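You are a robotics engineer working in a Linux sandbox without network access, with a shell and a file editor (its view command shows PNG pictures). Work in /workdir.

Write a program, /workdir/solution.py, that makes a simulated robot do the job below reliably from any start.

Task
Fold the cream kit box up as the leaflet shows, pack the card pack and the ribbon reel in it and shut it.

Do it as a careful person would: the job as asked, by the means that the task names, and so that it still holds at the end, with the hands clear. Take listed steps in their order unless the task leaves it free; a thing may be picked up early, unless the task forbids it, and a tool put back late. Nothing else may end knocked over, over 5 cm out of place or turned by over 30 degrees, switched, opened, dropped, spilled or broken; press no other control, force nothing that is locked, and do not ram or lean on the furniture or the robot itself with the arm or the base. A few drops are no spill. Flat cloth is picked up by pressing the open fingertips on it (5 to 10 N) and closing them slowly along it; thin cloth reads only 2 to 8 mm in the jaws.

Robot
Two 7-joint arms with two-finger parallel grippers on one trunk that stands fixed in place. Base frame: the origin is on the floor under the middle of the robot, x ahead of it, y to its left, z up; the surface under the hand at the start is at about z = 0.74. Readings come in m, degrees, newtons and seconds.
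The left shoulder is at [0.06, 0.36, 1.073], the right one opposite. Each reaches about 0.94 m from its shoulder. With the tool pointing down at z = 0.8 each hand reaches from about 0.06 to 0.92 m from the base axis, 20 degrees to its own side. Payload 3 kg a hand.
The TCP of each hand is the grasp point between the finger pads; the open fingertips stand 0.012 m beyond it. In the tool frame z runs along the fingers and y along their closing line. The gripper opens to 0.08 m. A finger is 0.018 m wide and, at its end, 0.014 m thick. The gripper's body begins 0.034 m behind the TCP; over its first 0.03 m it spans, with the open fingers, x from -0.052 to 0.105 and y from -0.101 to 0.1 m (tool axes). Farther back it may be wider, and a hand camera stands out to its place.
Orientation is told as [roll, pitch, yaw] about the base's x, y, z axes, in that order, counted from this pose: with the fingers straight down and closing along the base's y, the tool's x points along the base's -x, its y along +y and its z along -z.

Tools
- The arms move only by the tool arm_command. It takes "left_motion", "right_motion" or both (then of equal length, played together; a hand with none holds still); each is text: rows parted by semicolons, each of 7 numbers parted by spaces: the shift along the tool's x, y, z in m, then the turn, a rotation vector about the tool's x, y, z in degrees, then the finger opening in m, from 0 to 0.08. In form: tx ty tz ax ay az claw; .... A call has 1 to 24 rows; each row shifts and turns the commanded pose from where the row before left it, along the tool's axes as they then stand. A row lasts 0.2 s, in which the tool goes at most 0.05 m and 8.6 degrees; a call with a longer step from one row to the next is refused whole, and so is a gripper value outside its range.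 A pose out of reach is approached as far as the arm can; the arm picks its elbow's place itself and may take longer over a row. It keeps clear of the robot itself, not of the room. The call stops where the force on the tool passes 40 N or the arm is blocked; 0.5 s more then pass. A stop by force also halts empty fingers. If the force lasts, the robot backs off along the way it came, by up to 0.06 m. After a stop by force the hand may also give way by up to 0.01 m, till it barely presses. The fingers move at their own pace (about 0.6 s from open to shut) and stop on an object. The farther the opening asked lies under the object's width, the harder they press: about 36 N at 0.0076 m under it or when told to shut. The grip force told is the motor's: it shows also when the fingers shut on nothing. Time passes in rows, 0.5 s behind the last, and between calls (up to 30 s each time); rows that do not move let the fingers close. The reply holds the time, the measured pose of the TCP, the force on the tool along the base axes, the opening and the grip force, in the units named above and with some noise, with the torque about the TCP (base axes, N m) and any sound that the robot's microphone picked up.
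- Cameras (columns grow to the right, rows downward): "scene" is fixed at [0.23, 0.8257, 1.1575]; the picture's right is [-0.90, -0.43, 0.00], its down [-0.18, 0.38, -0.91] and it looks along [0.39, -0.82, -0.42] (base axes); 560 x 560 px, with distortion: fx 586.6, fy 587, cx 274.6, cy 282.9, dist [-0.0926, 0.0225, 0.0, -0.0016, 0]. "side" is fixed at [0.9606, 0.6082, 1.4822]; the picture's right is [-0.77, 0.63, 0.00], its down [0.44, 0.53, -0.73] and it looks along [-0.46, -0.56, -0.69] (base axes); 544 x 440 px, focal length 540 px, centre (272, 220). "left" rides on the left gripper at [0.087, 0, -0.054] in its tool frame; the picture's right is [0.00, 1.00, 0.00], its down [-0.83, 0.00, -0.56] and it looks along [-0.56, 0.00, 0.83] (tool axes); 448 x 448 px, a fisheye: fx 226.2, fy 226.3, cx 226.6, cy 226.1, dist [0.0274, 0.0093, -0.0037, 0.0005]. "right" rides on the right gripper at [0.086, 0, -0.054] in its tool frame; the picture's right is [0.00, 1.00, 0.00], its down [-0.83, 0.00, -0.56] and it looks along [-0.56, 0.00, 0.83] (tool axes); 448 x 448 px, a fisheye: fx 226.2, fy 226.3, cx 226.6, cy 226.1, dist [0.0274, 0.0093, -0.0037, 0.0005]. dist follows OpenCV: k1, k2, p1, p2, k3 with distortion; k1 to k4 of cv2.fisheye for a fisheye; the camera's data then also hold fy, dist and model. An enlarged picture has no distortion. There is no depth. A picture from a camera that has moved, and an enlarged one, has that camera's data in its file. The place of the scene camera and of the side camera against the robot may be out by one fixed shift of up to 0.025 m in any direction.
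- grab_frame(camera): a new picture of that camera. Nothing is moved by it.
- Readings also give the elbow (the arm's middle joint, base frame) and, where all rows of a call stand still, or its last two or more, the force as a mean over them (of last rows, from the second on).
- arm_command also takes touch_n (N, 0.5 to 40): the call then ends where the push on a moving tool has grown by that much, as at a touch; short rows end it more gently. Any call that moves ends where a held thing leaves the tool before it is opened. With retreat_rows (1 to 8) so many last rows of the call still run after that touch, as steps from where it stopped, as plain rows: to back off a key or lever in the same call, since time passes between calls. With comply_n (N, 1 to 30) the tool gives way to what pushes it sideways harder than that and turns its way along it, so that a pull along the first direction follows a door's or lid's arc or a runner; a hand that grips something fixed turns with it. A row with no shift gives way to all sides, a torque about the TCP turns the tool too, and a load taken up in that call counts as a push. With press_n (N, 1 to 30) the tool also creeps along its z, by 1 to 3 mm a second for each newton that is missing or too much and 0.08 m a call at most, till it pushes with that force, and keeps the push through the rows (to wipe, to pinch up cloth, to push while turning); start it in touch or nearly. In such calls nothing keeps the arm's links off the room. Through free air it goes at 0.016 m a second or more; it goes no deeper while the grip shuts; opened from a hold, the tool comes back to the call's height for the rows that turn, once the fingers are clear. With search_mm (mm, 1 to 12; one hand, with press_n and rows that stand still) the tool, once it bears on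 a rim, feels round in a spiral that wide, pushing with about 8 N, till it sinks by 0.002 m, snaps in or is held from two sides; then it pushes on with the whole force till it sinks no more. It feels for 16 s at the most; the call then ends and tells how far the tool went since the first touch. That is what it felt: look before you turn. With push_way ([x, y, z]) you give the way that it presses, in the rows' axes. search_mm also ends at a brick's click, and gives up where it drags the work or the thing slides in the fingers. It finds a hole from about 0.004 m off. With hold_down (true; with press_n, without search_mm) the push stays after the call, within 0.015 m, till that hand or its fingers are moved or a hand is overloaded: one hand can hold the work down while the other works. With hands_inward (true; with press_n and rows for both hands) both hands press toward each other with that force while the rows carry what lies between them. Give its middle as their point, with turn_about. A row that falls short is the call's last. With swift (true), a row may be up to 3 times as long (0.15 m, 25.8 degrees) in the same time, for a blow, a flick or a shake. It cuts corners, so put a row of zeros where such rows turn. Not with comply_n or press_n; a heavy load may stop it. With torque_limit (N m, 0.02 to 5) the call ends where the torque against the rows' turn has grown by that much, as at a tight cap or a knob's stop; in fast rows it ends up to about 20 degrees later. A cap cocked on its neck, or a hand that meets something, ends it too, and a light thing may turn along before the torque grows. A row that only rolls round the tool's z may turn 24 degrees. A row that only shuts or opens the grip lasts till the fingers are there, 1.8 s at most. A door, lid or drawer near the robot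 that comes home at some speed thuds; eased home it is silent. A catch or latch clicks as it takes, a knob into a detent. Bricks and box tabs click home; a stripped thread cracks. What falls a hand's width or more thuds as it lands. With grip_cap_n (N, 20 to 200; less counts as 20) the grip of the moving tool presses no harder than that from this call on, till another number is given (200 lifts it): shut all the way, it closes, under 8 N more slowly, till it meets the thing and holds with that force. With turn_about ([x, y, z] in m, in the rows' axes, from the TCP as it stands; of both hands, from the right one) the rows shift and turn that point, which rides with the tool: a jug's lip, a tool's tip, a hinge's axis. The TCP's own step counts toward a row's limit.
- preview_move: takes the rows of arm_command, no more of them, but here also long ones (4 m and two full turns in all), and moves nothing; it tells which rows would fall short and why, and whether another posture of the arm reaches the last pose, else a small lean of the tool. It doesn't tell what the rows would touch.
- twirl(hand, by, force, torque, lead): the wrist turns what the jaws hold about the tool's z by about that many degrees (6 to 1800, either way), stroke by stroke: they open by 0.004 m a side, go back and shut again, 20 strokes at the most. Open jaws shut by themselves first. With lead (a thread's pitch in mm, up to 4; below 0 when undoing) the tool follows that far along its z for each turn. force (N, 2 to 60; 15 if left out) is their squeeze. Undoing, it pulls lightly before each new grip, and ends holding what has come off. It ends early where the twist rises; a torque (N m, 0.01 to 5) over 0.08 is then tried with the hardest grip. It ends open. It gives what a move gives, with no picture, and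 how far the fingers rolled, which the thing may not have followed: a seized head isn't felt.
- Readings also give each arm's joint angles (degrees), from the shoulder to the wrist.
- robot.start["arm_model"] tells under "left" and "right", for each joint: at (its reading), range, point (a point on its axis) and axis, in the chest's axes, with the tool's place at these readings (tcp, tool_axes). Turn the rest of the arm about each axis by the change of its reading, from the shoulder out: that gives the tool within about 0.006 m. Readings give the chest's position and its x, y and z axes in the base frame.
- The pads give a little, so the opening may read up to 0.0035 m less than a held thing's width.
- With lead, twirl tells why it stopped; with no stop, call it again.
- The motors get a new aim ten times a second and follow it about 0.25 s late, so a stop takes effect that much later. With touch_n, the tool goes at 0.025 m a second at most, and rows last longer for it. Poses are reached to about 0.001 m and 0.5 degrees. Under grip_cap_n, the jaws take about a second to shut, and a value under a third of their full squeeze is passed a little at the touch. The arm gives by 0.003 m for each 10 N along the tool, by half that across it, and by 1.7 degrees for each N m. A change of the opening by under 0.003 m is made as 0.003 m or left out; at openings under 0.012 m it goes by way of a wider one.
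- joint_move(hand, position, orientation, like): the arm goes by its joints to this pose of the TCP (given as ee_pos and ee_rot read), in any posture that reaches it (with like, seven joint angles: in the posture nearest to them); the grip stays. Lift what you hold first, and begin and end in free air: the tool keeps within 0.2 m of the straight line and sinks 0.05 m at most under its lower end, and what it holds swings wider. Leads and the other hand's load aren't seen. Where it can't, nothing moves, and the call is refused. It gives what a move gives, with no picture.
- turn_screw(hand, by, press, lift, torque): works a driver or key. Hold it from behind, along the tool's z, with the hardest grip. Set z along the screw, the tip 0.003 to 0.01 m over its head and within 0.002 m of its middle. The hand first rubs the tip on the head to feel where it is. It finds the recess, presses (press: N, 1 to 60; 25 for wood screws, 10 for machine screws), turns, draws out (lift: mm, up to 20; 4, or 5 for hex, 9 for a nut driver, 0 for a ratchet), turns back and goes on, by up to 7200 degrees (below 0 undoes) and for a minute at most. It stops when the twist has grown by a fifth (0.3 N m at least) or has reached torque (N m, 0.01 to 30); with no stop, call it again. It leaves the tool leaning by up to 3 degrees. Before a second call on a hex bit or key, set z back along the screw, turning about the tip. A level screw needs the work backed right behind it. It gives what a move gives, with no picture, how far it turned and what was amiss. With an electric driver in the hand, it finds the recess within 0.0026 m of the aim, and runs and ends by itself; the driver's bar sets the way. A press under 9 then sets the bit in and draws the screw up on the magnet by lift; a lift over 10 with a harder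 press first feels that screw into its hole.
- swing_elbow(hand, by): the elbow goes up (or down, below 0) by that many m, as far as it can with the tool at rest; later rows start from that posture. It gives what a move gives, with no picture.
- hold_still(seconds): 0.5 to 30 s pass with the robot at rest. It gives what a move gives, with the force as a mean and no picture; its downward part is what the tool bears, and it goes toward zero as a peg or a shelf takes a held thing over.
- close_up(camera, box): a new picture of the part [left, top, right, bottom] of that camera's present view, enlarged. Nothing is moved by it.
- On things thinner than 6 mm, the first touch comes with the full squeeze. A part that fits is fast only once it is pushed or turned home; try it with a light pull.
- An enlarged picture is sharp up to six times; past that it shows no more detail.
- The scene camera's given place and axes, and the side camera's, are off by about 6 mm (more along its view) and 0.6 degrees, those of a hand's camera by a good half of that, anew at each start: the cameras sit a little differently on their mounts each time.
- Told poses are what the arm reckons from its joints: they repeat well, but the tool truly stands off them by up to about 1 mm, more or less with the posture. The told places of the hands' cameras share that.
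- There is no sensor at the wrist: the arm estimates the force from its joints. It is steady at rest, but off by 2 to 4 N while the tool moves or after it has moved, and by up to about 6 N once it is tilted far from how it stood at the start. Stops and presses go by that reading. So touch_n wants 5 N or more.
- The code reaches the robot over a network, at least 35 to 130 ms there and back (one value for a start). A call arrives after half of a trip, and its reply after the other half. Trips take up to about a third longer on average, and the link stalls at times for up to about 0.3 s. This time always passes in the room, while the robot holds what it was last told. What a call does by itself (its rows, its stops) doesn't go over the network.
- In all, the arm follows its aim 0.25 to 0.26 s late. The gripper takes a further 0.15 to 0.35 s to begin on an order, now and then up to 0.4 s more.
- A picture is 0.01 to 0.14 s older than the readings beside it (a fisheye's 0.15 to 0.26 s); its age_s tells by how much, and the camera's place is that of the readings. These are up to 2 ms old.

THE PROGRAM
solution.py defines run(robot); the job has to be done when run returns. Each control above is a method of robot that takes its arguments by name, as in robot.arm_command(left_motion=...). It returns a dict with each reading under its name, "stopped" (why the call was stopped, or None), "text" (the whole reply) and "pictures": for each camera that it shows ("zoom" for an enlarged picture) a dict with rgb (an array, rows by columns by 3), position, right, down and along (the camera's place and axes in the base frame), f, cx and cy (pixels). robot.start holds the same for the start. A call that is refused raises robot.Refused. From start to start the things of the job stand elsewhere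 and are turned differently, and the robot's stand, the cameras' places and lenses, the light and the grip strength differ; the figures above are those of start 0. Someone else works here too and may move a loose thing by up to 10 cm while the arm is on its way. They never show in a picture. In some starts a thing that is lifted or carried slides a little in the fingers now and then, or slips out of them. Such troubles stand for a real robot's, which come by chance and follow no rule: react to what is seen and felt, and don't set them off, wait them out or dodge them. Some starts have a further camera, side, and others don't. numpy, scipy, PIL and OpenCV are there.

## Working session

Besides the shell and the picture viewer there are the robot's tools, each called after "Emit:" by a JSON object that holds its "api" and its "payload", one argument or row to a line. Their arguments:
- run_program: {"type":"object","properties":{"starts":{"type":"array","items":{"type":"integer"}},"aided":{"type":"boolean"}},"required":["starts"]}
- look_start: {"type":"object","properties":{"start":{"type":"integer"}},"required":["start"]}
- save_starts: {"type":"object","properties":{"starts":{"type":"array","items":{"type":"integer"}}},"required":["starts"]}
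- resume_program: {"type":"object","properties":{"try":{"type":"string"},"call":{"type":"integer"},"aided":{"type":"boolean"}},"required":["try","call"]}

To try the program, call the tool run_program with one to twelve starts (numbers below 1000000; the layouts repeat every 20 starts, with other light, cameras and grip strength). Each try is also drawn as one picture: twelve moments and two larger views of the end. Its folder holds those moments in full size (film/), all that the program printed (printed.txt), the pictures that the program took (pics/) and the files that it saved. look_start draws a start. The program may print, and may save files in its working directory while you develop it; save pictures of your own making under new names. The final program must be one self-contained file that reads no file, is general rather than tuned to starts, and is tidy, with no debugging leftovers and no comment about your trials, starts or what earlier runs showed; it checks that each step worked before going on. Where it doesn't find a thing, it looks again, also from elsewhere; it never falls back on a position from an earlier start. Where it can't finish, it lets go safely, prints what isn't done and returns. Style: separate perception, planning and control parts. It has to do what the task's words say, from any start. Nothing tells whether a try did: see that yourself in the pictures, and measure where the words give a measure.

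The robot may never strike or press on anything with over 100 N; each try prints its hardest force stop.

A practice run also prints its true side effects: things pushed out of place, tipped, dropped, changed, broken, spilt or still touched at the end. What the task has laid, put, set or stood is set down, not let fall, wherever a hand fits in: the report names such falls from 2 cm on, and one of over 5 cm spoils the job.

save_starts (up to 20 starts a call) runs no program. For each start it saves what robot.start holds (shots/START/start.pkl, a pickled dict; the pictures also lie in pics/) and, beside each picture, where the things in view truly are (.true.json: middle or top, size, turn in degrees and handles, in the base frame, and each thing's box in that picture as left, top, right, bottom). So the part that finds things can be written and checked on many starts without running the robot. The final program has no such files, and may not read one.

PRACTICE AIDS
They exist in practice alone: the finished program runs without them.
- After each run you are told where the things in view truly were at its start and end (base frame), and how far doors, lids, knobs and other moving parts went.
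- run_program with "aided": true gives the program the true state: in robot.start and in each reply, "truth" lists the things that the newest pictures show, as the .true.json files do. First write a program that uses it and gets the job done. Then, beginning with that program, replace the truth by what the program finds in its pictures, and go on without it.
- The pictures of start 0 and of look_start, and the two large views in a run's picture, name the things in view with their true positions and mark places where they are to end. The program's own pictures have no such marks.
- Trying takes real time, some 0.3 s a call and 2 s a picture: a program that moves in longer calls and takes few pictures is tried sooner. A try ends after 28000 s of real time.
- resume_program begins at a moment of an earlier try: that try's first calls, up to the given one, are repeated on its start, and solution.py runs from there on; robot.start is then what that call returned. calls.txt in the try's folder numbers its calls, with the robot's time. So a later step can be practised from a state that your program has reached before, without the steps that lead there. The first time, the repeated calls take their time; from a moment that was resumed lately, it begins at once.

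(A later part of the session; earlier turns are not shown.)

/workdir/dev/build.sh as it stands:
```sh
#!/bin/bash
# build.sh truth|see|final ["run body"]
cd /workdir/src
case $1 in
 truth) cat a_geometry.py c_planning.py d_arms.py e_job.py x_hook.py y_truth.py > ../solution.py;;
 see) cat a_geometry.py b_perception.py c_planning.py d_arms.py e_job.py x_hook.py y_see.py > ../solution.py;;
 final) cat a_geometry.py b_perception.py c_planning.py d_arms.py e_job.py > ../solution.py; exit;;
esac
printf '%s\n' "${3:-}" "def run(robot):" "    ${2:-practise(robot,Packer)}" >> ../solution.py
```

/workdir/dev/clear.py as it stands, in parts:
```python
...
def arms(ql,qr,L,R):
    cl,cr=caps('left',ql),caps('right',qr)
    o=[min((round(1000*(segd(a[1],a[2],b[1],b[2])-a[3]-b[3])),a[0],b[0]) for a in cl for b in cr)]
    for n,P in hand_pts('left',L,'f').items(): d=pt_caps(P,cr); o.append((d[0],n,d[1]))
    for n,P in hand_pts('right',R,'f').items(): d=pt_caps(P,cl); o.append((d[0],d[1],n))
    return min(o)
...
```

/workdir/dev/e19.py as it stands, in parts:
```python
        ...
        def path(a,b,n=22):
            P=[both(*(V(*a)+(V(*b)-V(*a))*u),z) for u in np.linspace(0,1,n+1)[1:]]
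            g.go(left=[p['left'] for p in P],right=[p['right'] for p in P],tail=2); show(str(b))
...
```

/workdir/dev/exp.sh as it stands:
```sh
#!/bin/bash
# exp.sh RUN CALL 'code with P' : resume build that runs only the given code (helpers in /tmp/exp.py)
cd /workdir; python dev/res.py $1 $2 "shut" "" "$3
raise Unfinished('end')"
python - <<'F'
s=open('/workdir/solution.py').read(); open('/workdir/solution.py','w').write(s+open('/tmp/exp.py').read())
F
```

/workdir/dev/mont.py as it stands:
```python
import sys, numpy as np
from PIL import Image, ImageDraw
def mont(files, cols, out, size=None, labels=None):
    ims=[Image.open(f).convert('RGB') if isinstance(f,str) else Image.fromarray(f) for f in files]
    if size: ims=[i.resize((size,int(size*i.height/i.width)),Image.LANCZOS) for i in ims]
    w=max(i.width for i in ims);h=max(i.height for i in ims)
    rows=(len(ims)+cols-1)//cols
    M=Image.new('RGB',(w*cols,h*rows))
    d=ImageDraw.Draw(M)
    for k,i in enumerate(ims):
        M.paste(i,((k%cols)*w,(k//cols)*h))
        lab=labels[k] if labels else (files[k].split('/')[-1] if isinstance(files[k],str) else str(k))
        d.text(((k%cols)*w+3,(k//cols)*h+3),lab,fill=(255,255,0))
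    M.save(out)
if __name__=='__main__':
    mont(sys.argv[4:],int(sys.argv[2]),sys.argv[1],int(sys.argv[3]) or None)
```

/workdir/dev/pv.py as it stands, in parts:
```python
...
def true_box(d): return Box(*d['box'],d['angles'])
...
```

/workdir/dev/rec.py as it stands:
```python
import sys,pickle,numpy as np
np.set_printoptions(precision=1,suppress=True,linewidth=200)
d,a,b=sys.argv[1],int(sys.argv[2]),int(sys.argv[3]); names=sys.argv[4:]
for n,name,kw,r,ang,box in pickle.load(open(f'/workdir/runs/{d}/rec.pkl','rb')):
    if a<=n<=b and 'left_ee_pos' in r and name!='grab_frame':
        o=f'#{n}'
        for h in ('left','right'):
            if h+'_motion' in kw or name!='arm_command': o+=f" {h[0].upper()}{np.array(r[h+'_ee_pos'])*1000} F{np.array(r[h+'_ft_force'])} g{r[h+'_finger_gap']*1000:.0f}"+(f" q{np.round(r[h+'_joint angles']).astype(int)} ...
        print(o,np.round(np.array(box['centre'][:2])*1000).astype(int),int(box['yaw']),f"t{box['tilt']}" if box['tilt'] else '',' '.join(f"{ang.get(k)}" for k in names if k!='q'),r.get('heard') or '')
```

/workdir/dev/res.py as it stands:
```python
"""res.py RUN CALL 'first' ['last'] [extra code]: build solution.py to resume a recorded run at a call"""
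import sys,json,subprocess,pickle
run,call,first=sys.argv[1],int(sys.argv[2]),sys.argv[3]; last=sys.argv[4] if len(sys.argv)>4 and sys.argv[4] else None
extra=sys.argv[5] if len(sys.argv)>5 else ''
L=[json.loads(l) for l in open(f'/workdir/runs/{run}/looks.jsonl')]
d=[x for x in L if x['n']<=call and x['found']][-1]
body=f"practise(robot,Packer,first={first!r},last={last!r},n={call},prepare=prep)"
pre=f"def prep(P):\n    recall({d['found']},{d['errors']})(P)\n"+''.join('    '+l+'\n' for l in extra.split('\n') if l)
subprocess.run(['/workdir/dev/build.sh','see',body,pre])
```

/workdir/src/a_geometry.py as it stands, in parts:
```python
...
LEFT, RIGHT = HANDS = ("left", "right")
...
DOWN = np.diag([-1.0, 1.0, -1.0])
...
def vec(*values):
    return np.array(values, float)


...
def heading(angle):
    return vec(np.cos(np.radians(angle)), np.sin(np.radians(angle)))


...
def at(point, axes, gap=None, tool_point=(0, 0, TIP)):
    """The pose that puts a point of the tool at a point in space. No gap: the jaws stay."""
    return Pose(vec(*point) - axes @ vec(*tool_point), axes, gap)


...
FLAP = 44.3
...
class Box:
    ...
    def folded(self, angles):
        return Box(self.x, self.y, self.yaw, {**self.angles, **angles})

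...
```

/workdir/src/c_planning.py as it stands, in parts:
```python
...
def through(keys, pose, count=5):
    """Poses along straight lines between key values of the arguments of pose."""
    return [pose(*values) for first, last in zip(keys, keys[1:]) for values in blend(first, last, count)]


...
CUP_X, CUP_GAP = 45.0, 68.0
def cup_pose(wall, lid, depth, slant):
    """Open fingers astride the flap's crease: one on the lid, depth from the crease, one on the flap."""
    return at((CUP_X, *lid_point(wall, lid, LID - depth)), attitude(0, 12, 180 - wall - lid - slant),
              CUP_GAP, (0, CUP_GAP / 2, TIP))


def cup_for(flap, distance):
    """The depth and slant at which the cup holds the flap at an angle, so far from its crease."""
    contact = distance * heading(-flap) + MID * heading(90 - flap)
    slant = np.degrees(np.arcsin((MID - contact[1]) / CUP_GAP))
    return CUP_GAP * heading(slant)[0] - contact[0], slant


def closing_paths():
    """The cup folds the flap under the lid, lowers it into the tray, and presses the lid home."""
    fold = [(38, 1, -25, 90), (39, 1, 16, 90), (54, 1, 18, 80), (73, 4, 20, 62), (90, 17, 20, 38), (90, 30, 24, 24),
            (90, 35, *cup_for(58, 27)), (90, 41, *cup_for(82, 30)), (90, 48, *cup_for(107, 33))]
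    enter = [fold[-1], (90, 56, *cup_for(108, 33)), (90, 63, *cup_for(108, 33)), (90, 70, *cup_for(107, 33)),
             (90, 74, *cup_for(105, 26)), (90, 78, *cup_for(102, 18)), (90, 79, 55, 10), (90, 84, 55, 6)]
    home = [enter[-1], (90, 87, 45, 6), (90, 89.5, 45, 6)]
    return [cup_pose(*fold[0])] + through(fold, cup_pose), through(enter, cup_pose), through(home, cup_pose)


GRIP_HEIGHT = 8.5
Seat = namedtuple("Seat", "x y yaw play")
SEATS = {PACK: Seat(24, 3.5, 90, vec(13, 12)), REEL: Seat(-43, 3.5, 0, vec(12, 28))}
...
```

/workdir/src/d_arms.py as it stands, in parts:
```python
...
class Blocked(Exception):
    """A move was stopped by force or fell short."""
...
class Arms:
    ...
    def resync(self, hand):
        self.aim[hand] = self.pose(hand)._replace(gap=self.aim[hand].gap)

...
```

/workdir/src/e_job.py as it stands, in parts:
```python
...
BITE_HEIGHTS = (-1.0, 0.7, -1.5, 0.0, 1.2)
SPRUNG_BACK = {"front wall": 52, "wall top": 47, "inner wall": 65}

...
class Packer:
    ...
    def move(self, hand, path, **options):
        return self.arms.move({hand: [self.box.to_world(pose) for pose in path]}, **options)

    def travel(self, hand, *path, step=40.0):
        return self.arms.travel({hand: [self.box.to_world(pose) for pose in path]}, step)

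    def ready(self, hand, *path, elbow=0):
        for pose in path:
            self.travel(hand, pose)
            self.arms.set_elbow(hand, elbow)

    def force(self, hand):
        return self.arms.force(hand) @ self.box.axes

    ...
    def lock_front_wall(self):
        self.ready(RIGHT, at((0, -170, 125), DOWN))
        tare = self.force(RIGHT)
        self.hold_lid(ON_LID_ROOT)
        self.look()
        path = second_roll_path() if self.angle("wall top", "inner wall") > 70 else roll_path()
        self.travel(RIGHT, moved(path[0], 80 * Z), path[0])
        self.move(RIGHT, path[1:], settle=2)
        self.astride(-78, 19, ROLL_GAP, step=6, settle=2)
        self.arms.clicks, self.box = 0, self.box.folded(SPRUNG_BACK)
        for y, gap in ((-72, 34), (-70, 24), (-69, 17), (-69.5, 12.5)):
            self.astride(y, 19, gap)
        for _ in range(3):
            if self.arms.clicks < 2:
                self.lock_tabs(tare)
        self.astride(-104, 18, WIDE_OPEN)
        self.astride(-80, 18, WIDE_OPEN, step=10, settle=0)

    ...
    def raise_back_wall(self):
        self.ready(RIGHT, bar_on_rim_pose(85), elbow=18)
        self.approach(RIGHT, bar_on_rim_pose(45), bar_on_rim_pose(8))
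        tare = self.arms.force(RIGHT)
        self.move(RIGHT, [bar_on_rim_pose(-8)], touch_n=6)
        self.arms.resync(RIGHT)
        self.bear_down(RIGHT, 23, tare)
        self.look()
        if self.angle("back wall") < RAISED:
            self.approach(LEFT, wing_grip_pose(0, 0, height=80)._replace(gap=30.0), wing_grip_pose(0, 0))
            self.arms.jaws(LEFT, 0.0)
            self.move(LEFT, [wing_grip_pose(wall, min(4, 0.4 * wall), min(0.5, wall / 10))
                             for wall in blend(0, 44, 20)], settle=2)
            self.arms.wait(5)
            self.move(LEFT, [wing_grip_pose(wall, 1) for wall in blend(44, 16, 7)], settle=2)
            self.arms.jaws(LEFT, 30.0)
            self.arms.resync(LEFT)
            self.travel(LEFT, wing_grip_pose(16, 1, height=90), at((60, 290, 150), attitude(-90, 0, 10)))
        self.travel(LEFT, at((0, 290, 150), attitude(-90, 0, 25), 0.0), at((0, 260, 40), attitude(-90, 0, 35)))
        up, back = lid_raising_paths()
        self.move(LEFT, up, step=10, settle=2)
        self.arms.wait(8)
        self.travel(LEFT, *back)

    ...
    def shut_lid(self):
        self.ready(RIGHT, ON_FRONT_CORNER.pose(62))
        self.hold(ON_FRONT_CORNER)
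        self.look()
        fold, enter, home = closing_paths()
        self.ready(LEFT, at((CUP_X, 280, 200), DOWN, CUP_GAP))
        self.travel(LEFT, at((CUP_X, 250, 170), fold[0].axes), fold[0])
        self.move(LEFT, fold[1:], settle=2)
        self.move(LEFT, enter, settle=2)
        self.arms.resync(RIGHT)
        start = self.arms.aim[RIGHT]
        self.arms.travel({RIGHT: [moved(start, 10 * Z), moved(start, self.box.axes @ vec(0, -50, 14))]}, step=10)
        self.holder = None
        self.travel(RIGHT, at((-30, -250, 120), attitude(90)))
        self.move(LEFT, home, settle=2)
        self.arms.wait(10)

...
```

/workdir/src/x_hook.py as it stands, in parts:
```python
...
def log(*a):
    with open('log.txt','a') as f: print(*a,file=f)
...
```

```bash
cd /workdir; for r in 084_start5 084_start1 068_start11 068_start13 064_start6; do n=$(grep "shut the lid" runs/$r/log.txt | head -1 | sed 's/== #\([0-9]*\).*/\1/'); echo $r $n; python dev/rec.py $r $((n+11)) $((n+21)) "wall top" "back wall" lid "lid flap" "left lid wing" "right lid wing" | grep -v "R\[" ; done; sed -n '/crease the/,/shut the lid/p' runs/084_start8/log.txt | cut -c1-150
```

```text
084_start5 509
#520 L[512.2 377.8 952. ] F[ 2.2 -1.7  0.1] g68 [479  94] 2  78.5 41.9 0.3 52.2 None 88.6 
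#521 L[518.  308.5 899.9] F[ 2.6 -0.4 -0.8] g68 [479  94] 2  78.5 41.9 0.3 52.2 86.6 88.6 
#522 L[524.5  98.5 913.9] F[1.5 3.8 0.6] g68 [480  94] 2 t1 78.5 None 26.1 53.1 86.6 88.6 
#523 L[524.5  92.5 853.1] F[ 5.  -3.6  4.5] g68 [480  94] 2  78.5 None 60.2 95.2 86.6 88.6 
#524 L[524.9  74.8 818.3] F[2.7 1.  4.6] g68 [480  95] 3  78.5 None 81.0 94.0 87.5 88.6 
#525 L[525.6  62.2 815.2] F[ 2.1 -0.7  3.5] g68 [480  94] 3  78.5 None 87.5 91.5 87.7 88.6 
#528 L[526.4  50.7 805.5] F[-1.2  0.5  1.5] g68 [480  89] 1  78.4 87.6 93.1 86.7 88.0 88.6 
#530 L[526.4  50.6 814.7] F[-0.9 -2.  -2.1] g68 [480  89] 1  78.4 87.7 93.5 86.3 88.0 88.5 
084_start1 672
#683 L[521.2 367.9 952.6] F[-0.7 -0.6  1.7] g68 [481  85] 1  79.4 42.2 0.4 47.5 None 88.4 
#684 L[524.3 300.4 899.5] F[ 1.   0.1 -2.7] g68 [481  85] 1  79.4 42.2 0.4 47.5 87.7 88.4 
#685 L[526.5  89.5 913.3] F[-1.1  1.1  0.2] g68 [482  85] 1 t1 79.4 None 25.5 51.5 87.7 88.4 
#686 L[526.7  83.  851.9] F[-0.7 -2.1  3.3] g68 [482  85] 1  79.4 None 60.1 96.1 87.7 88.4 
#687 L[526.3  64.9 817.9] F[-1.7 -3.1  5.8] g69 [482  86] 1  79.4 None 81.3 94.7 87.7 88.4 
#688 L[527.3  53.  815. ] F[ 0.9 -0.1  4. ] g68 [482  86] 1  79.3 None 88.0 90.8 87.7 88.4 
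#691 L[527.3  41.1 804.6] F[ 0.3 -1.5  3.5] g68 [482  81] 0  77.9 87.7 93.5 86.3 88.0 88.4 
#693 L[527.3  41.4 813.7] F[ 0.6 -0.6 -2. ] g68 [482  81] 0  77.8 87.7 93.7 86.1 88.0 88.4 
068_start11 446
#457 L[584.1 363.9 952.2] F[-1.2 -0.6  1.8] g68 [543  84] 1  80.6 42.1 0.3 45.6 None 87.8 
#458 L[587.3 297.  899.4] F[-1.9  0.6  2.1] g68 [543  84] 1  80.6 42.1 0.3 45.6 89.4 87.8 
#459 L[589.4  86.2 914.4] F[-1.1  1.3  3.2] g68 [543  84] 1  80.6 None 27.2 53.8 89.4 87.8 
#460 L[589.8  79.6 853.9] F[-1.5 -0.9  4.1] g68 [543  84] 1  80.6 None 60.2 90.5 89.3 87.8 
#461 L[589.5  62.  818.2] F[-1.5  0.4  4.9] g68 [543  84] 1  80.7 None 81.8 93.8 88.7 87.8 
#462 L[590.7  49.6 816.3] F[ 0.  -0.4  3.6] g68 [544  84] 1  82.0 None 87.5 91.1 88.6 87.8 
#465 L[590.8  37.5 805.6] F[-0.4  1.2  3.1] g68 [544  81] 0  82.0 87.6 93.0 86.7 88.6 88.0 
#467 L[598.   34.7 854.6] F[0.1 1.5 0.8] g68 [544  81] 0  82.0 87.7 93.3 86.5 88.6 88.0 
068_start13 452
#463 L[521.9 412.1 952.1] F[-0.3 -0.1 -0.6] g68 [490 129] 3  78.3 42.1 0.3 44.9 None 88.3 
#464 L[527.4 344.2 900.1] F[ 0.   1.8 -2.1] g68 [490 129] 3  78.3 42.0 0.3 44.9 87.4 88.3 
#465 L[536.4 132.4 913.9] F[-0.4  3.  -0.2] g68 [490 129] 2 t1 78.3 None 26.3 53.4 87.4 88.3 
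#466 L[537.4 125.6 853. ] F[-0.9 -1.9  3.6] g68 [490 129] 2  78.3 None 60.6 91.1 87.4 88.3 
#467 L[537.4 109.1 817.8] F[-1.  -1.3  2.6] g68 [490 129] 3  78.3 None 81.8 93.8 87.5 88.3 
#468 L[539.   96.1 815.5] F[ 0.1 -0.1  3. ] g68 [490 129] 3  78.3 None 86.2 92.9 87.7 88.3 
#471 L[539.4  84.2 805. ] F[-0.8  0.7  2.3] g68 [491 124] 1  78.2 87.7 93.2 86.6 88.0 88.3 
#473 L[546.2  81.1 854.7] F[-0.9  0.7 -0.5] g68 [491 124] 1  78.2 87.7 93.6 86.2 None 88.3 
064_start6 434
#445 L[533.6 401.9 951.3] F[-0.1  0.8  0.1] g68 [496 120] 1  80.3 42.9 0.4 44.6 None 88.2 
#446 L[538.7 333.4 900.2] F[-0.9  1.6 -0.6] g68 [497 120] 1  80.3 42.9 0.4 44.6 88.3 88.2 
#447 L[544.7 124.  914.1] F[1.8 2.4 2.3] g68 [497 120] 1 t1 80.3 None 26.2 51.5 88.3 88.2 
#448 L[544.6 117.1 852.6] F[ 0.6 -1.9  3.9] g68 [497 120] 1  80.3 None 60.6 93.4 88.3 88.2 
#449 L[544.7  99.4 818.6] F[0.9 0.6 3.6] g67 [497 120] 1  80.3 None 81.3 93.9 88.3 88.1 
#450 L[545.4  86.8 815.4] F[1.2 1.2 2.9] g68 [497 120] 1  80.8 None 88.0 90.8 88.3 88.1 
#453 L[545.9  75.2 805.3] F[0.  1.1 1.9] g68 [498 116] 0  80.9 87.6 93.1 86.6 None 88.1 
#455 L[553.   72.5 855.1] F[ 0.1 -0.1 -1.4] g68 [498 116] 0  80.9 87.7 93.4 86.4 None 88.1 
== #365 t=761 crease the lid's flap
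  #387 look (470.5,91.8,5.7) F=18 s0.77 err[ 0.4  0.2 -0. ]  
  #400 PARK (468.3,89.5,5.7) F=59 s0.88 err[ 0.2 -0.4 -0.2]  
== #400 t=823 raise the back wall
  #433 PARK (467.1,87.0,5.6) BW=42 F=49 s0.92 err[ 0.   0.1 -0.3] F:49/44 
== #433 t=894 pack the card pack
  #435 card r380 [ 351.6 -301.2  764. ] yaw7 m0.14 err[-1.4  8.8  0. ] -2 tilt0
  #437 card r130 [ 353.4 -308.4  764. ] yaw9 m0.02 err[0.4 1.6 0. ] 0 tilt0
  #443 card r60 [505.3 -51.3 791.6] yaw91 m0.11 err[-0.7 -0.3 -0.4] -4 tilt0
  #452 PARK (467.1,86.8,5.7)  s0.93 err[ 0.1 -0.2 -0.2]  
  #452 card r70 [491.5  92.9 759. ] yaw94 m0.02 err[-0.5 -0.1  0. ] -1 tilt0
== #452 t=928 pack the ribbon reel
  #454 ribb r380 [ 482.  -294.3  764. ] yaw0 m0.08 err[-0.   1.7  0. ] -6 tilt0
  #457 ribb r130 [ 483.4 -293.4  764. ] yaw0 m0.01 err[1.4 2.6 0. ] -6 tilt0
  #463 ribb r60 [438.5 -55.5 791.3] yaw0 m0.04 err[ 0.5  1.5 -0.7] -12 tilt1
  #474 PARK (467.2,86.9,5.7)  s0.92 err[ 0.2 -0.1 -0.2]  
  #474 ribb r70 [424.2  83.5 759. ] yaw0 m0.08 err[ 0.2 -0.5  0. ] -13 tilt0
== #474 t=967 shut the lid
```

```bash
cd /workdir; cat > /tmp/exp.py <<'E'

def tip_state():
    T=REC.T; g=lambda k:T[k]['now']
    w=g('back wall') if T['back wall']['n']==REC.n else 90.5
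    l,f=g('lid'),g('lid flap')
    if 'pivot' in T['lid flap']:
        b=REC.true_box(); c=(vec(*T['lid flap']['pivot'])*1000-P.box.origin)@P.box.axes; h=(vec(*T['lid']['pivot'])*1000-P.box.origin)@P.box.axes
        d=np.degrees(np.arctan2(c[2]-h[2],c[1]-h[1]))%360
        tip=c[1:]+FLAP*heading(d+f)
        return f"lid{l:.0f} dir{d:.0f} flap{f:.0f} crease{c[1:]} tip{tip} WT{g('wall top'):.0f} t{T['cream kit box']['tilt']} F{P.force(LEFT)}"
def steps(path,k=2):
    for i in range(0,len(path),k):
        P.move(LEFT,path[i:i+k]); log(f'{i+k:2d}',tip_state())
E
dev/exp.sh 084_start8 486 "P.holder=RIGHT
fold,enter,home=closing_paths()
P.move(LEFT,fold[1:21]); steps(fold[21:],5); log('enter'); steps(enter[:24],2)"
```

```text
(no output)
```

Emit:
{"api": "resume_program", "payload": {
  "try": "084_start8",
  "call": 486,
  "aided": true
}}

```text
start 8: the program ran to its end; ended at 1011 s after 20 calls; force stops 1, the hardest at 40 N; side effects: kitbox roll is still touched; kitbox lid is still touched; picture: runs/085_start8/film.png
truly, at the start (base frame, m): cream kit box middle [0.398, 0.003, 0.741], turned 12.0 degrees; card pack middle [0.353, -0.31, 0.756], turned -81.0 degrees; cream kit box inside top [0.398, 0.005, 0.743], turned 12.0 degrees; ribbon reel middle [0.482, -0.296, 0.756], turned -84.0 degrees; cream kit box right side middle [0.509, 0.026, 0.741], turned to -0.0 degrees (shut 90.0, open 0.0); cream kit box right back ear middle [0.49, 0.116, 0.741], turned to 0.0 degrees (shut 90.0, open 0.0); cream kit box back wall middle [0.379, 0.094, 0.741], turned to -0.0 degrees (shut 90.0, open 0.0); cream kit box right front ear middle [0.528, -0.065, 0.741], turned to -0.0 degrees (shut 90.0, open 0.0); cream kit box right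 lid wing middle [0.461, 0.204, 0.741], turned to 0.0 degrees (shut 90.0, open 0.0); cream kit box front wall middle [0.417, -0.088, 0.741], turned to -0.0 degrees (shut 90.0, open 0.0); cream kit box lid middle [0.362, 0.18, 0.741], turned to -0.0 degrees (shut 90.0, open 0.0); cream kit box wall top middle [0.423, -0.118, 0.741], turned to -0.0 degrees (shut 90.0, open 0.0); leaflet middle [0.75, 0.063, 0.873], turned -86.0 degrees; cream kit box left side middle [0.287, -0.02, 0.741], turned to -0.0 degrees (shut 90.0, open 0.0); cream kit box inner wall middle [0.429, -0.147, 0.741], turned to -0.0 degrees (shut 90.0, open 0.0); cream kit box left back ear middle [0.269, 0.071, 0.741], turned to 0.0 degrees (shut 90.0, open 0.0)
truly, at the end (base frame, m): cream kit box middle [0.468, 0.088, 0.741], turned 6.0 degrees; card pack middle [0.493, 0.094, 0.751], turned 6.0 degrees; cream kit box inside top [0.468, 0.089, 0.743], turned 6.0 degrees; ribbon reel middle [0.425, 0.084, 0.751], turned -77.0 degrees; cream kit box right lid wing middle [0.55, 0.099, 0.787], turned to 87.7 degrees (shut 90.0, open 0.0); cream kit box lid middle [0.467, 0.096, 0.806], turned to 82.4 degrees (shut 90.0, open 0.0); cream kit box lid flap middle [0.474, 0.034, 0.796], turned to 93.6 degrees (shut 90.0, open 0.0); cream kit box left front ear middle [0.417, 0.018, 0.768], turned to 89.6 degrees (shut 90.0, open 0.0); cream kit box right front ear middle [0.532, 0.03, 0.769], turned to 89.6 degrees (shut 90.0, open 0.0); cream kit box wall top middle [0.475, 0.024, 0.795], turned to 81.0 degrees (shut 90.0, open 0.0); cream kit box right side middle [0.555, 0.097, 0.768], turned to 88.8 degrees (shut 90.0, open 0.0); cream kit box inner wall middle [0.474, 0.028, 0.769], turned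 to 98.2 degrees (shut 90.0, open 0.0); cream kit box front wall middle [0.475, 0.021, 0.768], turned to 89.5 degrees (shut 90.0, open 0.0); cream kit box left lid wing middle [0.386, 0.081, 0.787], turned to 89.6 degrees (shut 90.0, open 0.0); cream kit box left side middle [0.382, 0.078, 0.768], turned to 89.2 degrees (shut 90.0, open 0.0); cream kit box right back ear middle [0.519, 0.157, 0.769], turned to 89.4 degrees (shut 90.0, open 0.0)
truly, parts that move: cream kit box right side turns from 90 (shut) to 0 (open) degrees: -0 at the start, -0 to 143.1 on the way, 88.8 at the end; cream kit box right back ear turns from 90 (shut) to 0 (open) degrees: 0 at the start, -14.4 to 144.5 on the way, 89.4 at the end; cream kit box back wall turns from 90 (shut) to 0 (open) degrees: -0 at the start, -1.3 to 88.7 on the way, 42.5 at the end; cream kit box right front ear turns from 90 (shut) to 0 (open) degrees: -0 at the start, -14.2 to 143.3 on the way, 89.6 at the end; cream kit box right lid wing turns from 90 (shut) to 0 (open) degrees: 0 at the start, 0 to 147.4 on the way, 87.7 at the end; cream kit box front wall turns from 90 (shut) to 0 (open) degrees: -0 at the start, -0.3 to 90.5 on the way, 89.5 at the end; cream kit box lid turns from 90 (shut) to 0 (open) degrees: -0 at the start, -1.6 to 82.4 on the way, 82.4 at the end; cream kit box wall top turns from 90 (shut) to 0 (open) degrees: -0 at the start, -0 to 98.1 on the way, 81 at the end
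```

```bash
cd /workdir; cat dev/last.sh; d=$(ls -d runs/* | tail -1); echo $d; cut -c1-200 $d/log.txt
```

```text
#!/bin/bash
cd /workdir; d=$(ls -d runs/* | sort -V | tail -1); echo $d; cat $d/log.txt; tail -n 12 $d/printed.txt | cut -c1-300; ls $d/pics/*_zoom.png >/dev/null 2>&1 && python3 dev/mont.py dev/m.png ${1:-4} ${2:-450} $d/pics/*_zoom.png
runs/085_start8
 5 lid30 dir121 flap55 crease[  2.1 162. ] tip[-42.1 164.7] WT81 t1 F[2.3 3.1 2.6]
10 lid36 dir127 flap55 crease[ -6. 154.] tip[-50.3 152.9] WT81 t0 F[1.8 1.9 3.1]
15 lid44 dir134 flap75 crease[-18. 143.] tip[-56.7 121.5] WT81 t0 F[0.1 0.4 3.7]
20 lid61 dir144 flap88 crease[-25.1 127. ] tip[-52.5  92.2] WT81 t0 F[0.6 0.2 4.4]
enter
 2 lid63 dir146 flap89 crease[-28.1 122. ] tip[-53.1  85.4] WT81 t0 F[-0.1 -0.4  4.3]
 4 lid66 dir150 flap92 crease[-33.1 116. ] tip[-54.   76.9] WT81 t0 F[ 0.4 -1.2  2. ]
 6 lid68 dir152 flap93 crease[-36.1 112. ] tip[-54.6  71.7] WT81 t0 F[ 0.8 -0.9  2.4]
 8 lid70 dir155 flap93 crease[-39.1 106. ] tip[-55.8  65. ] WT81 t0 F[ 1.6 -0.5  2.1]
10 lid72 dir158 flap94 crease[-41.1 101. ] tip[-55.5  59.1] WT81 t0 F[1.6 0.1 1.7]
12 lid74 dir160 flap94 crease[-43.2  97. ] tip[-55.9  54.6] WT81 t0 F[1.9 0.2 1.3]
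14 lid76 dir162 flap94 crease[-45.2  93. ] tip[-55.9  50. ] WT81 t0 F[-1.   0.6  3.2]
16 lid77 dir163 flap94 crease[-46.2  91. ] tip[-56.2  47.8] WT81 t0 F[0.1 2.4 4. ]
18 lid78 dir164 flap94 crease[-46.2  88. ] tip[-55.2  44.6] WT81 t0 F[1.1 0.9 2.8]
20 lid79 dir165 flap94 crease[-47.2  86. ] tip[-55.5  42.5] WT81 t0 F[0.  0.5 3.1]
22 lid80 dir167 flap94 crease[-48.2  82. ] tip[-55.1  38.3] WT81 t0 F[0.3 1.3 1.8]
24 lid82 dir169 flap94 crease[-49.2  78. ] tip[-55.1  34.1] WT81 t0 F[1.3 1.4 2.3]
FAIL #505 Unfinished('end') ['prep:1813'] 
   (469.8,70.3,6.1) FW=90 WT=81 IW=98 BW=42 L=82 F=94 ns=89 nfe=90 nbe=90 nw=90 fs=89 ffe=90 fbe=89 fw=88 
   [34.3, 28.1, -2.3, 118.3, 5.6, 46.7, 33.7] [44.2, 19.8, 10.4, 141.2, 73.0, 9.1, -114.3] [1.2, 1.5, 2.3] [1.1, -2.6, 21.3]
```

```bash
cd /workdir; cat > /tmp/exp.py <<'E'

def tip_state():
    T=REC.T; g=lambda k:T[k]['now']
    l,f=g('lid'),g('lid flap')
    loc=lambda k:(vec(*T[k]['pivot'])*1000-P.box.origin)@P.box.axes
    c,h,w=loc('lid flap'),loc('lid'),loc('inner wall')
    d=np.degrees(np.arctan2(c[2]-h[2],c[1]-h[1]))%360
    tip=c[1:]+FLAP*heading(d+f)
    return f"lid{l:.0f} BW{d-l:.0f} flap{f:.0f} tip{tip} iw{w[1]:.1f} WT{g('wall top'):.0f} t{T['cream kit box']['tilt']} F{P.force(LEFT)} wings {g('left lid wing'):.0f} {g('right lid wing'):.0f}"
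def steps(path,cuts):
    for i,j in zip([0]+cuts,cuts):
        P.move(LEFT,path[i:j]); log(f'{j:2d}',tip_state())
E
python - <<'E'
s=open('src/c_planning.py').read()
old=s[s.index("    fold = [(38"):s.index("    home = [enter")]
new='''    fold = [(38, 1, -25, 90), (39, 1, 16, 90), (54, 1, 18, 80), (73, 4, 20, 62), (90, 17, 20, 38), (90, 30, 24, 24),
            (90, 35, *cup_for(58, 27)), (90, 41, *cup_for(82, 30)), (88, 50, *cup_for(107, 33))]
    enter = [fold[-1], (85, 61, *cup_for(108, 33)), (84, 69, *cup_for(108, 33)), (84, 76, *cup_for(107, 33)),
             (86, 78, *cup_for(105, 26)), (89, 79, *cup_for(102, 18)), (90, 79, 55, 10), (90, 84, 55, 6)]
'''
open('src/c_planning.py','w').write(s.replace(old,new))
E
dev/exp.sh 084_start8 486 "P.holder=RIGHT
fold,enter,home=closing_paths()
P.move(LEFT,fold[1:],settle=2); log(tip_state()); steps(enter,[8,11,14,18,24,30,35])"
```

```text
(no output)
```

Emit:
{"api": "resume_program", "payload": {
  "try": "084_start8",
  "call": 486,
  "aided": true
}}

```text
start 8: the program ran to its end; ended at 1009 s after 12 calls; force stops 0; side effects: kitbox roll is still touched; kitbox lid is still touched; picture: runs/086_start8/film.png
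truly, at the start (base frame, m): cream kit box middle [0.398, 0.003, 0.741], turned 12.0 degrees; card pack middle [0.353, -0.31, 0.756], turned -81.0 degrees; cream kit box inside top [0.398, 0.005, 0.743], turned 12.0 degrees; ribbon reel middle [0.482, -0.296, 0.756], turned -84.0 degrees; cream kit box right side middle [0.509, 0.026, 0.741], turned to -0.0 degrees (shut 90.0, open 0.0); cream kit box right back ear middle [0.49, 0.116, 0.741], turned to 0.0 degrees (shut 90.0, open 0.0); cream kit box back wall middle [0.379, 0.094, 0.741], turned to -0.0 degrees (shut 90.0, open 0.0); cream kit box right front ear middle [0.528, -0.065, 0.741], turned to -0.0 degrees (shut 90.0, open 0.0); cream kit box right lid wing middle [0.461, 0.204, 0.741], turned to 0.0 degrees (shut 90.0, open 0.0); cream kit box front wall middle [0.417, -0.088, 0.741], turned to -0.0 degrees (shut 90.0, open 0.0); cream kit box lid middle [0.362, 0.18, 0.741], turned to -0.0 degrees (shut 90.0, open 0.0); cream kit box wall top middle [0.423, -0.118, 0.741], turned to -0.0 degrees (shut 90.0, open 0.0); leaflet middle [0.75, 0.063, 0.873], turned -86.0 degrees; cream kit box left side middle [0.287, -0.02, 0.741], turned to -0.0 degrees (shut 90.0, open 0.0); cream kit box inner wall middle [0.429, -0.147, 0.741], turned to -0.0 degrees (shut 90.0, open 0.0); cream kit box left back ear middle [0.269, 0.071, 0.741], turned to 0.0 degrees (shut 90.0, open 0.0)
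truly, at the end (base frame, m): cream kit box middle [0.468, 0.088, 0.741], turned 6.0 degrees; card pack middle [0.493, 0.094, 0.751], turned 6.0 degrees; cream kit box inside top [0.468, 0.09, 0.743], turned 6.0 degrees; ribbon reel middle [0.425, 0.084, 0.751], turned -77.0 degrees; cream kit box wall top middle [0.475, 0.025, 0.795], turned to 81.0 degrees (shut 90.0, open 0.0); cream kit box lid flap middle [0.474, 0.033, 0.782], turned to 91.6 degrees (shut 90.0, open 0.0); cream kit box right lid wing middle [0.55, 0.099, 0.78], turned to 87.7 degrees (shut 90.0, open 0.0); cream kit box lid middle [0.467, 0.095, 0.799], turned to 87.4 degrees (shut 90.0, open 0.0); cream kit box inner wall middle [0.474, 0.028, 0.769], turned to 98.2 degrees (shut 90.0, open 0.0); cream kit box front wall middle [0.475, 0.021, 0.768], turned to 89.5 degrees (shut 90.0, open 0.0); cream kit box right side middle [0.554, 0.097, 0.768], turned to 88.9 degrees (shut 90.0, open 0.0); cream kit box left lid wing middle [0.386, 0.081, 0.78], turned to 89.3 degrees (shut 90.0, open 0.0); cream kit box left side middle [0.381, 0.078, 0.768], turned to 89.2 degrees (shut 90.0, open 0.0); cream kit box right back ear middle [0.518, 0.157, 0.769], turned to 89.5 degrees (shut 90.0, open 0.0); cream kit box back wall middle [0.46, 0.155, 0.768], turned to 88.0 degrees (shut 90.0, open 0.0); cream kit box left back ear middle [0.404, 0.145, 0.768], turned to 89.5 degrees (shut 90.0, open 0.0)
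truly, parts that move: cream kit box right side turns from 90 (shut) to 0 (open) degrees: -0 at the start, -0 to 88.9 on the way, 88.9 at the end; cream kit box right back ear turns from 90 (shut) to 0 (open) degrees: 0 at the start, 0 to 90 on the way, 89.5 at the end; cream kit box back wall turns from 90 (shut) to 0 (open) degrees: -0 at the start, -0 to 90.5 on the way, 88 at the end; cream kit box right front ear turns from 90 (shut) to 0 (open) degrees: -0 at the start, -0 to 89.6 on the way, 89.6 at the end; cream kit box right lid wing turns from 90 (shut) to 0 (open) degrees: 0 at the start, 0 to 87.8 on the way, 87.7 at the end; cream kit box front wall turns from 90 (shut) to 0 (open) degrees: -0 at the start, -0 to 90 on the way, 89.5 at the end; cream kit box lid turns from 90 (shut) to 0 (open) degrees: -0 at the start, -0 to 87.4 on the way, 87.4 at the end; cream kit box wall top turns from 90 (shut) to 0 (open) degrees: -0 at the start, -0 to 81 on the way, 81 at the end
```

```bash
cd /workdir; d=$(ls -d runs/* | tail -1); echo $d; cut -c1-200 $d/log.txt | head -9
```

```text
runs/086_start8
lid60 BW82 flap92 tip[-48.7  91.8] iw-59.2 WT81 t0 F[-1.4 -1.7  5.8] wings 90 88
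 8 lid69 BW84 flap104 tip[-46.5  65.7] iw-59.2 WT81 t0 F[-0.9 -1.5  3.9] wings 90 88
11 lid73 BW85 flap105 tip[-46.7  56.1] iw-59.2 WT81 t0 F[ 0.6 -1.8  2.8] wings 89 88
14 lid76 BW86 flap104 tip[-47.6  48.8] iw-58.2 WT81 t0 F[-0.9 -0.5  2.5] wings 89 88
18 lid78 BW86 flap100 tip[-50.9  45. ] iw-58.2 WT81 t0 F[-2.  -0.5  4.4] wings 89 88
24 lid80 BW88 flap96 tip[-54.6  34.9] iw-58.2 WT81 t0 F[0.  2.4 3. ] wings 89 88
30 lid83 BW88 flap95 tip[-54.5  29.8] iw-58.2 WT81 t0 F[1.4 3.6 0.9] wings 89 88
35 lid87 BW88 flap92 tip[-54.6  19.8] iw-58.2 WT81 t0 F[1.9 1.5 2.6] wings 89 88
FAIL #497 Unfinished('end') ['prep:1813'] 
```

```bash
cd /workdir; python dev/rec.py 084_start8 527 536 "wall top" "back wall" lid "lid flap" "left lid wing" "right lid wing" | cut -c1-150;  python dev/rec.py 084_start8 552 556 "wall top" "back wall" lid "lid flap" "left lid wing" "right lid wing" | cut -c1-150; python dev/rec.py 084_start8 572 578 "wall top" "back wall" lid "lid flap" "left lid wing" "right lid wing" | cut -c1-150
```

```text
#527 L[468.6 381.8 953. ] F[1.2 0.2 0.7] g68 [455 100] 7  90.9 48.0 39.8 56.5 89.7 None 
#528 L[480.3 313.8 899.4] F[1.4 4.2 0.9] g68 [456 100] 7  90.9 48.0 39.8 56.5 89.7 87.7 
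#529 L[505.8 105.4 914.2] F[0.3 3.2 2.1] g68 [456 100] 7  90.9 None 54.6 56.4 89.7 87.7 
#530 L[510.7 101.  863.3] F[ 0.4  4.3 25.8] g68 [456 100] 6  90.9 None 57.9 81.9 92.1 91.0 
#531 L[509.3  82.3 826.2] F[-4.3  7.1 23.7] g69 [456 100] 7  90.9 None 73.9 93.0 90.7 89.7 
#532 L[513.4  73.4 829.1] F[-1.9 15.7 33.3] g70 [459  97] 4  94.7 None 69.1 98.0 90.7 89.7 
#533 R[361.8 -36.9 807.6] F[ 0.8 -2.2 -1.6] g80 [460  96] 4  94.8 90.5 69.2 97.7 90.7 89.7 
#534 R[ 458.2 -152.2  872.1] F[ 1.8 -0.6  0. ] g80 [460  96] 4  94.8 90.5 69.2 97.7 90.7 89.7 
#535 L[515.5  68.9 829. ] F[0.2 1.6 7.3] g68 [461  90] 4  94.8 85.6 74.1 86.0 90.7 89.7 
#536 L[515.4  68.8 837.9] F[2.4 0.1 0.8] g68 [459  94] 5  94.8 85.3 72.4 68.3 90.6 89.7 
#552 L[451.4 395.4 952.6] F[0.3 0.2 0.1] g68 [444 112] 8  94.8 49.5 42.1 56.5 90.6 None 
#553 L[461.7 328.4 900. ] F[0.8 3.3 1.1] g68 [444 112] 8  94.7 49.5 42.1 56.5 90.6 87.8 
#554 L[493.6 123.5 918.4] F[ 2.3 10.  11.6] g68 [447 110] 6  94.5 None 52.9 56.4 90.6 84.1 
#555 L[495.7 123.8 911.9] F[2.1 2.6 0.3] g68 [448 108] 4  94.0 None 52.0 56.4 90.6 81.8 
#556 R[347.5  24.3 814.1] F[ 2.5 -1.2 -0.8] g80 [449 108] 4  93.9 None 52.0 56.4 90.6 81.8 
#574 L[471.5 389.4 952.5] F[0.  0.2 0.6] g68 [449 108] 4  93.9 50.0 42.3 56.3 90.6 None 
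#575 L[479.4 322.9 899.3] F[0.7 2.5 0.9] g68 [449 108] 4  93.9 50.0 42.3 56.3 90.6 81.8 
#576 L[496.7 115.3 918.6] F[-0.3  9.5 12.9] g68 [451 106] 3  93.9 None 52.9 56.3 90.6 81.3 
#577 L[500.8 116.1 893.5] F[0.6 2.9 2.6] g68 [453 103] 1  93.2 None 51.8 59.3 90.6 79.6 
#578 R[347.7  26.2 813.7] F[-0.3 -1.5 -1.4] g80 [452 103] 0  93.2 None 51.7 59.6 90.6 79.6 
```

```bash
cd /workdir; python - <<'E'
s=open('src/c_planning.py').read()
old=s[s.index("def closing_paths"):s.index("GRIP_HEIGHT = ")]
new='''def closing_paths():
    """The cup folds the flap under the lid, puts its tip into the tray, lowers the lid and presses it home."""
    fold = [(38, 1, -25, 90), (39, 1, 16, 90), (54, 1, 18, 80), (73, 4, 20, 62), (90, 17, 20, 38), (90, 30, 24, 24),
            (90, 35, *cup_for(58, 27)), (90, 41, *cup_for(82, 30)), (88, 50, *cup_for(107, 33))]
    enter = [fold[-1], (85, 61, *cup_for(108, 33)), (84, 69, *cup_for(108, 33)), (84, 76, *cup_for(107, 33)),
             (86, 78, *cup_for(105, 26))]
    lower = [enter[-1], (89, 79, *cup_for(102, 18)), (90, 79, 55, 10), (90, 84, 55, 6)]
    home = [lower[-1], (90, 87, 45, 6), (90, 89.5, 45, 6)]
    return [cup_pose(*fold[0])] + through(fold, cup_pose), *(through(keys, cup_pose) for keys in (enter, lower, home))


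'''
open('src/c_planning.py','w').write(s.replace(old,new))
s=open('src/e_job.py').read()
old=s[s.index("        fold, enter, home = closing_paths()"):s.index("        self.arms.resync(RIGHT)\n        start = self.arms.aim[RIGHT]")]
new='''        fold, enter, lower, home = closing_paths()
        self.ready(LEFT, at((CUP_X, 280, 200), DOWN, CUP_GAP))
        self.travel(LEFT, at((CUP_X, 250, 170), fold[0].axes), fold[0])
        tare, self.box = self.force(LEFT), self.box.folded(LID_SPRUNG_BACK)
        self.move(LEFT, fold[1:], settle=2)
        self.move(LEFT, enter, settle=2)
        if (self.force(LEFT) - tare)[2] > 15:
            self.travel(LEFT, *(fold + enter)[:15:-1])
            raise Blocked("the flap has not gone in")
        self.move(LEFT, lower, settle=2)
'''
s=s.replace(old,new)
s=s.replace('''SPRUNG_BACK = {"front wall": 52, "wall top": 47, "inner wall": 65}''','''WALL_SPRUNG_BACK = {"front wall": 52, "wall top": 47, "inner wall": 65}
LID_SPRUNG_BACK = {"back wall": 49, "lid": 40, "flap": 58}''').replace("self.box.folded(SPRUNG_BACK)","self.box.folded(WALL_SPRUNG_BACK)")
open('src/e_job.py','w').write(s)
E
python dev/res.py 084_start8 501 shut "" "P.box=P.box.folded(LID_SPRUNG_BACK); P.inspect(P.stages()[-1].usual)"
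```

```text
(no output)
```

Emit:
{"api": "resume_program", "payload": {
  "try": "084_start8",
  "call": 501,
  "aided": true
}}

```text
start 8: the program ran to its end; ended at 1215 s after 109 calls; force stops 6, the hardest at 43 N; side effects: none; picture: runs/087_start8/film.png
truly, at the start (base frame, m): cream kit box middle [0.398, 0.003, 0.741], turned 12.0 degrees; card pack middle [0.353, -0.31, 0.756], turned -81.0 degrees; cream kit box inside top [0.398, 0.005, 0.743], turned 12.0 degrees; ribbon reel middle [0.482, -0.296, 0.756], turned -84.0 degrees; cream kit box right side middle [0.509, 0.026, 0.741], turned to -0.0 degrees (shut 90.0, open 0.0); cream kit box right back ear middle [0.49, 0.116, 0.741], turned to 0.0 degrees (shut 90.0, open 0.0); cream kit box back wall middle [0.379, 0.094, 0.741], turned to -0.0 degrees (shut 90.0, open 0.0); cream kit box right front ear middle [0.528, -0.065, 0.741], turned to -0.0 degrees (shut 90.0, open 0.0); cream kit box right lid wing middle [0.461, 0.204, 0.741], turned to 0.0 degrees (shut 90.0, open 0.0); cream kit box front wall middle [0.417, -0.088, 0.741], turned to -0.0 degrees (shut 90.0, open 0.0); cream kit box lid middle [0.362, 0.18, 0.741], turned to -0.0 degrees (shut 90.0, open 0.0); cream kit box wall top middle [0.423, -0.118, 0.741], turned to -0.0 degrees (shut 90.0, open 0.0); leaflet middle [0.75, 0.063, 0.873], turned -86.0 degrees; cream kit box left side middle [0.287, -0.02, 0.741], turned to -0.0 degrees (shut 90.0, open 0.0); cream kit box inner wall middle [0.429, -0.147, 0.741], turned to -0.0 degrees (shut 90.0, open 0.0); cream kit box left back ear middle [0.269, 0.071, 0.741], turned to 0.0 degrees (shut 90.0, open 0.0)
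truly, at the end (base frame, m): cream kit box middle [0.451, 0.1, 0.741], turned 2.0 degrees; card pack middle [0.477, 0.104, 0.751], turned 1.0 degrees; cream kit box inside top [0.451, 0.102, 0.743], turned 2.0 degrees; ribbon reel middle [0.408, 0.1, 0.751], turned -81.0 degrees; cream kit box wall top middle [0.453, 0.037, 0.795], turned to 90.2 degrees (shut 90.0, open 0.0); cream kit box front wall middle [0.453, 0.033, 0.768], turned to 89.5 degrees (shut 90.0, open 0.0); cream kit box inner wall middle [0.452, 0.04, 0.768], turned to 89.0 degrees (shut 90.0, open 0.0); cream kit box lid flap middle [0.449, 0.182, 0.917], turned to 56.6 degrees (shut 90.0, open 0.0); cream kit box lid middle [0.448, 0.2, 0.844], turned to 40.6 degrees (shut 90.0, open 0.0); cream kit box right side middle [0.538, 0.102, 0.768], turned to 89.2 degrees (shut 90.0, open 0.0); cream kit box left side middle [0.365, 0.098, 0.768], turned to 91.3 degrees (shut 90.0, open 0.0); cream kit box left lid wing middle [0.367, 0.179, 0.847], turned to 90.6 degrees (shut 90.0, open 0.0); cream kit box right lid wing middle [0.536, 0.184, 0.847], turned to 74.7 degrees (shut 90.0, open 0.0); cream kit box right back ear middle [0.507, 0.167, 0.768], turned to 86.5 degrees (shut 90.0, open 0.0); cream kit box left back ear middle [0.393, 0.163, 0.767], turned to 88.3 degrees (shut 90.0, open 0.0); cream kit box back wall middle [0.449, 0.184, 0.762], turned to 49.8 degrees (shut 90.0, open 0.0)
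truly, parts that move: cream kit box right side turns from 90 (shut) to 0 (open) degrees: -0 at the start, -0 to 91.5 on the way, 89.2 at the end; cream kit box right back ear turns from 90 (shut) to 0 (open) degrees: 0 at the start, 0 to 98.9 on the way, 86.5 at the end; cream kit box back wall turns from 90 (shut) to 0 (open) degrees: -0 at the start, -0 to 90.5 on the way, 49.8 at the end; cream kit box right front ear turns from 90 (shut) to 0 (open) degrees: -0 at the start, -0 to 89.6 on the way, 89.6 at the end; cream kit box right lid wing turns from 90 (shut) to 0 (open) degrees: 0 at the start, 0 to 91.1 on the way, 74.7 at the end; cream kit box front wall turns from 90 (shut) to 0 (open) degrees: -0 at the start, -0 to 90.3 on the way, 89.5 at the end; cream kit box lid turns from 90 (shut) to 0 (open) degrees: -0 at the start, -0 to 73.9 on the way, 40.6 at the end; cream kit box wall top turns from 90 (shut) to 0 (open) degrees: -0 at the start, -0 to 90.9 on the way, 90.2 at the end
```

```bash
cd /workdir; d=$(ls -d runs/* | tail -1); echo $d; cut -c1-200 $d/log.txt | head -20;  python dev/rec.py ${d#runs/} 512 528 "wall top" "back wall" lid "lid flap" "left lid wing" "right lid wing" | cut -c1-150
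```

```text
runs/087_start8
  #505 PARK (455.2,99.3,6.6) FW=90 WT=89 IW=91 BW=50 L=39 F=56 ns=89 nfe=90 nbe=86 nw=91 fs=88 ffe=90 fbe=85 fw=88 s0.91 err[ 0.1 -0.4 -0.2]  
== #505 t=1023 shut the lid
   #518 ! stopped in row 15 (left hand): the force on the tool passed its limit at 40 N (the readings are from after the stop); the commanded pose is now the measured one
BLOCKED #518 stopped in row 15 (left hand): the force on the tool passed  ['shut_lid:1646']
  #530 PARK (454.2,111.6,10.3)  s0.84 err[ 0.3 -0.1 -0. ]  
== #530 t=1070 shut the lid
   #544 ! stopped in row 12 (left hand): the force on the tool passed its limit at 43 N (the readings are from after the stop); the commanded pose is now the measured one
BLOCKED #544 stopped in row 12 (left hand): the force on the tool passed  ['shut_lid:1645']
  #552 PARK (454.0,109.2,8.1) BW=49 L=42 s0.83 err[ 0.5 -0.3 -0.2]  
== #552 t=1108 shut the lid
   #564 ! stopped in row 10 (left hand): the force on the tool passed its limit at 43 N (the readings are from after the stop); the commanded pose is now the measured one
BLOCKED #564 stopped in row 10 (left hand): the force on the tool passed  ['shut_lid:1645']
  #571 PARK (454.4,106.0,5.5) L=40 s0.87 err[0.1 0.  0.1]  
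== #571 t=1143 shut the lid
   #583 ! stopped in row 11 (left hand): the force on the tool passed its limit at 43 N (the readings are from after the stop); the commanded pose is now the measured one
BLOCKED #583 stopped in row 11 (left hand): the force on the tool passed  ['shut_lid:1645']
  #590 PARK (452.8,102.7,3.2)  s0.84 err[0.4 0.  0.1]  
== #590 t=1178 shut the lid
   #602 ! stopped in row 11 (left hand): the force on the tool passed its limit at 41 N (the readings are from after the stop); the commanded pose is now the measured one
BLOCKED #602 stopped in row 11 (left hand): the force on the tool passed  ['shut_lid:1645']
#514 L[468.2 381.1 952.2] F[1.5 0.4 0.9] g68 [455 100] 7  90.9 48.6 40.0 56.5 89.7 87.7 
#515 L[479.1 314.  899.9] F[1.5 2.6 1. ] g68 [456 100] 7  90.9 48.6 40.0 56.5 89.7 87.7 
#516 L[502.  104.5 913.2] F[1.3 3.4 0.8] g68 [456 100] 7  90.9 71.7 54.8 56.4 89.7 87.7 
#517 L[506.5 101.7 861.7] F[ 2.   3.6 22.5] g68 [456 100] 7  90.9 79.1 57.9 85.3 92.1 91.1 
#518 L[509.8  90.  840.6] F[0.8 0.3 1.7] g68 [454 113] 11  90.9 84.5 68.4 75.1 91.3 89.8 
#519 L[509.   89.7 851.4] F[ 1.1 -0.5 -0.3] g68 [453 113] 12  90.9 84.0 65.8 68.1 90.9 89.8 
#520 L[512.6  88.8 865.4] F[ 0.8  0.2 -0.5] g68 [454 112] 11  90.9 81.8 58.5 56.6 90.7 89.8 
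#521 R[357.8  14.5 814. ] F[ 1.7 -1.5  0.6] g80 [454 112] 11  90.9 81.8 58.6 56.6 90.7 89.8 
#522 R[358.4   2.1 854.1] F[-0.5 -1.1 -1.6] g80 [454 112] 10  90.9 81.7 58.6 56.6 90.7 89.7 
#523 L[462.4 231.5 961.6] F[ 2.5  1.5 -0.7] g68 R[424.1  -5.3 913. ] F[ 0.3 -2.2 -1.6] g80 [454 112] 10  90.9 49.9 40.6 56.4 90.7 87.8 
#524 L[462.4 231.2 961.5] F[ 2.2  1.5 -0.9] g68 R[423.9  -5.2 912.9] F[ 0.4 -2.6 -1.4] g80 [454 112] 10  90.9 49.9 40.6 56.4 90.7 87.8 
#525 L[429.7 327.  962.8] F[ 1.6  1.3 -0.4] g80 R[466.8 -11.7 911.4] F[-0.1 -2.  -0.3] g80 [454 112] 10  90.9 49.9 40.6 56.4 90.7 87.8 
#526 L[429.7 327.4 962.6] F[1.5 1.4 0. ] g80 R[466.8 -11.2 911.4] F[ 1.4 -0.9 -1. ] g80 [454 112] 10  90.9 49.9 40.6 56.4 90.7 87.8 
#527 L[429.8 326.9 962.9] F[2.2 2.6 0.3] g80 R[466.9 -11.5 911.4] F[ 1.5 -1.2 -0.8] g80 [454 112] 10  90.9 49.9 40.6 56.4 90.7 87.8 
#528 L[429.8 326.8 962.9] F[1.7 2.2 0.4] g80 R[466.7 -11.8 911.1] F[ 1.3 -2.  -1.2] g80 [454 112] 10  90.9 49.9 40.6 56.4 90.7 87.8 
```

```bash
cd /workdir; dev/exp.sh 084_start8 501 "P.box=P.box.folded(LID_SPRUNG_BACK); P.inspect(P.stages()[-1].usual)
P.ready(RIGHT, ON_FRONT_CORNER.pose(62)); P.hold(ON_FRONT_CORNER); P.look()
fold,enter,lower,home=closing_paths()
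keys=[(38,36,20,70),(55,42,20,55),(74,48,20,36),(86,55,20,22),(92,61,20,12),(92,67,20,10),(90,58,*cup_for(62,27)),(90,56,*cup_for(82,30)),(87,57,*cup_for(107,33))]
P.ready(LEFT, at((CUP_X, 280, 200), DOWN, CUP_GAP)); P.travel(LEFT,cup_pose(*keys[0]))
steps(through(keys,cup_pose),[5,10,15,20,25,30,35,40]); steps(enter[4:],[6,11,16]); steps(lower,[15])"
```

```text
(no output)
```

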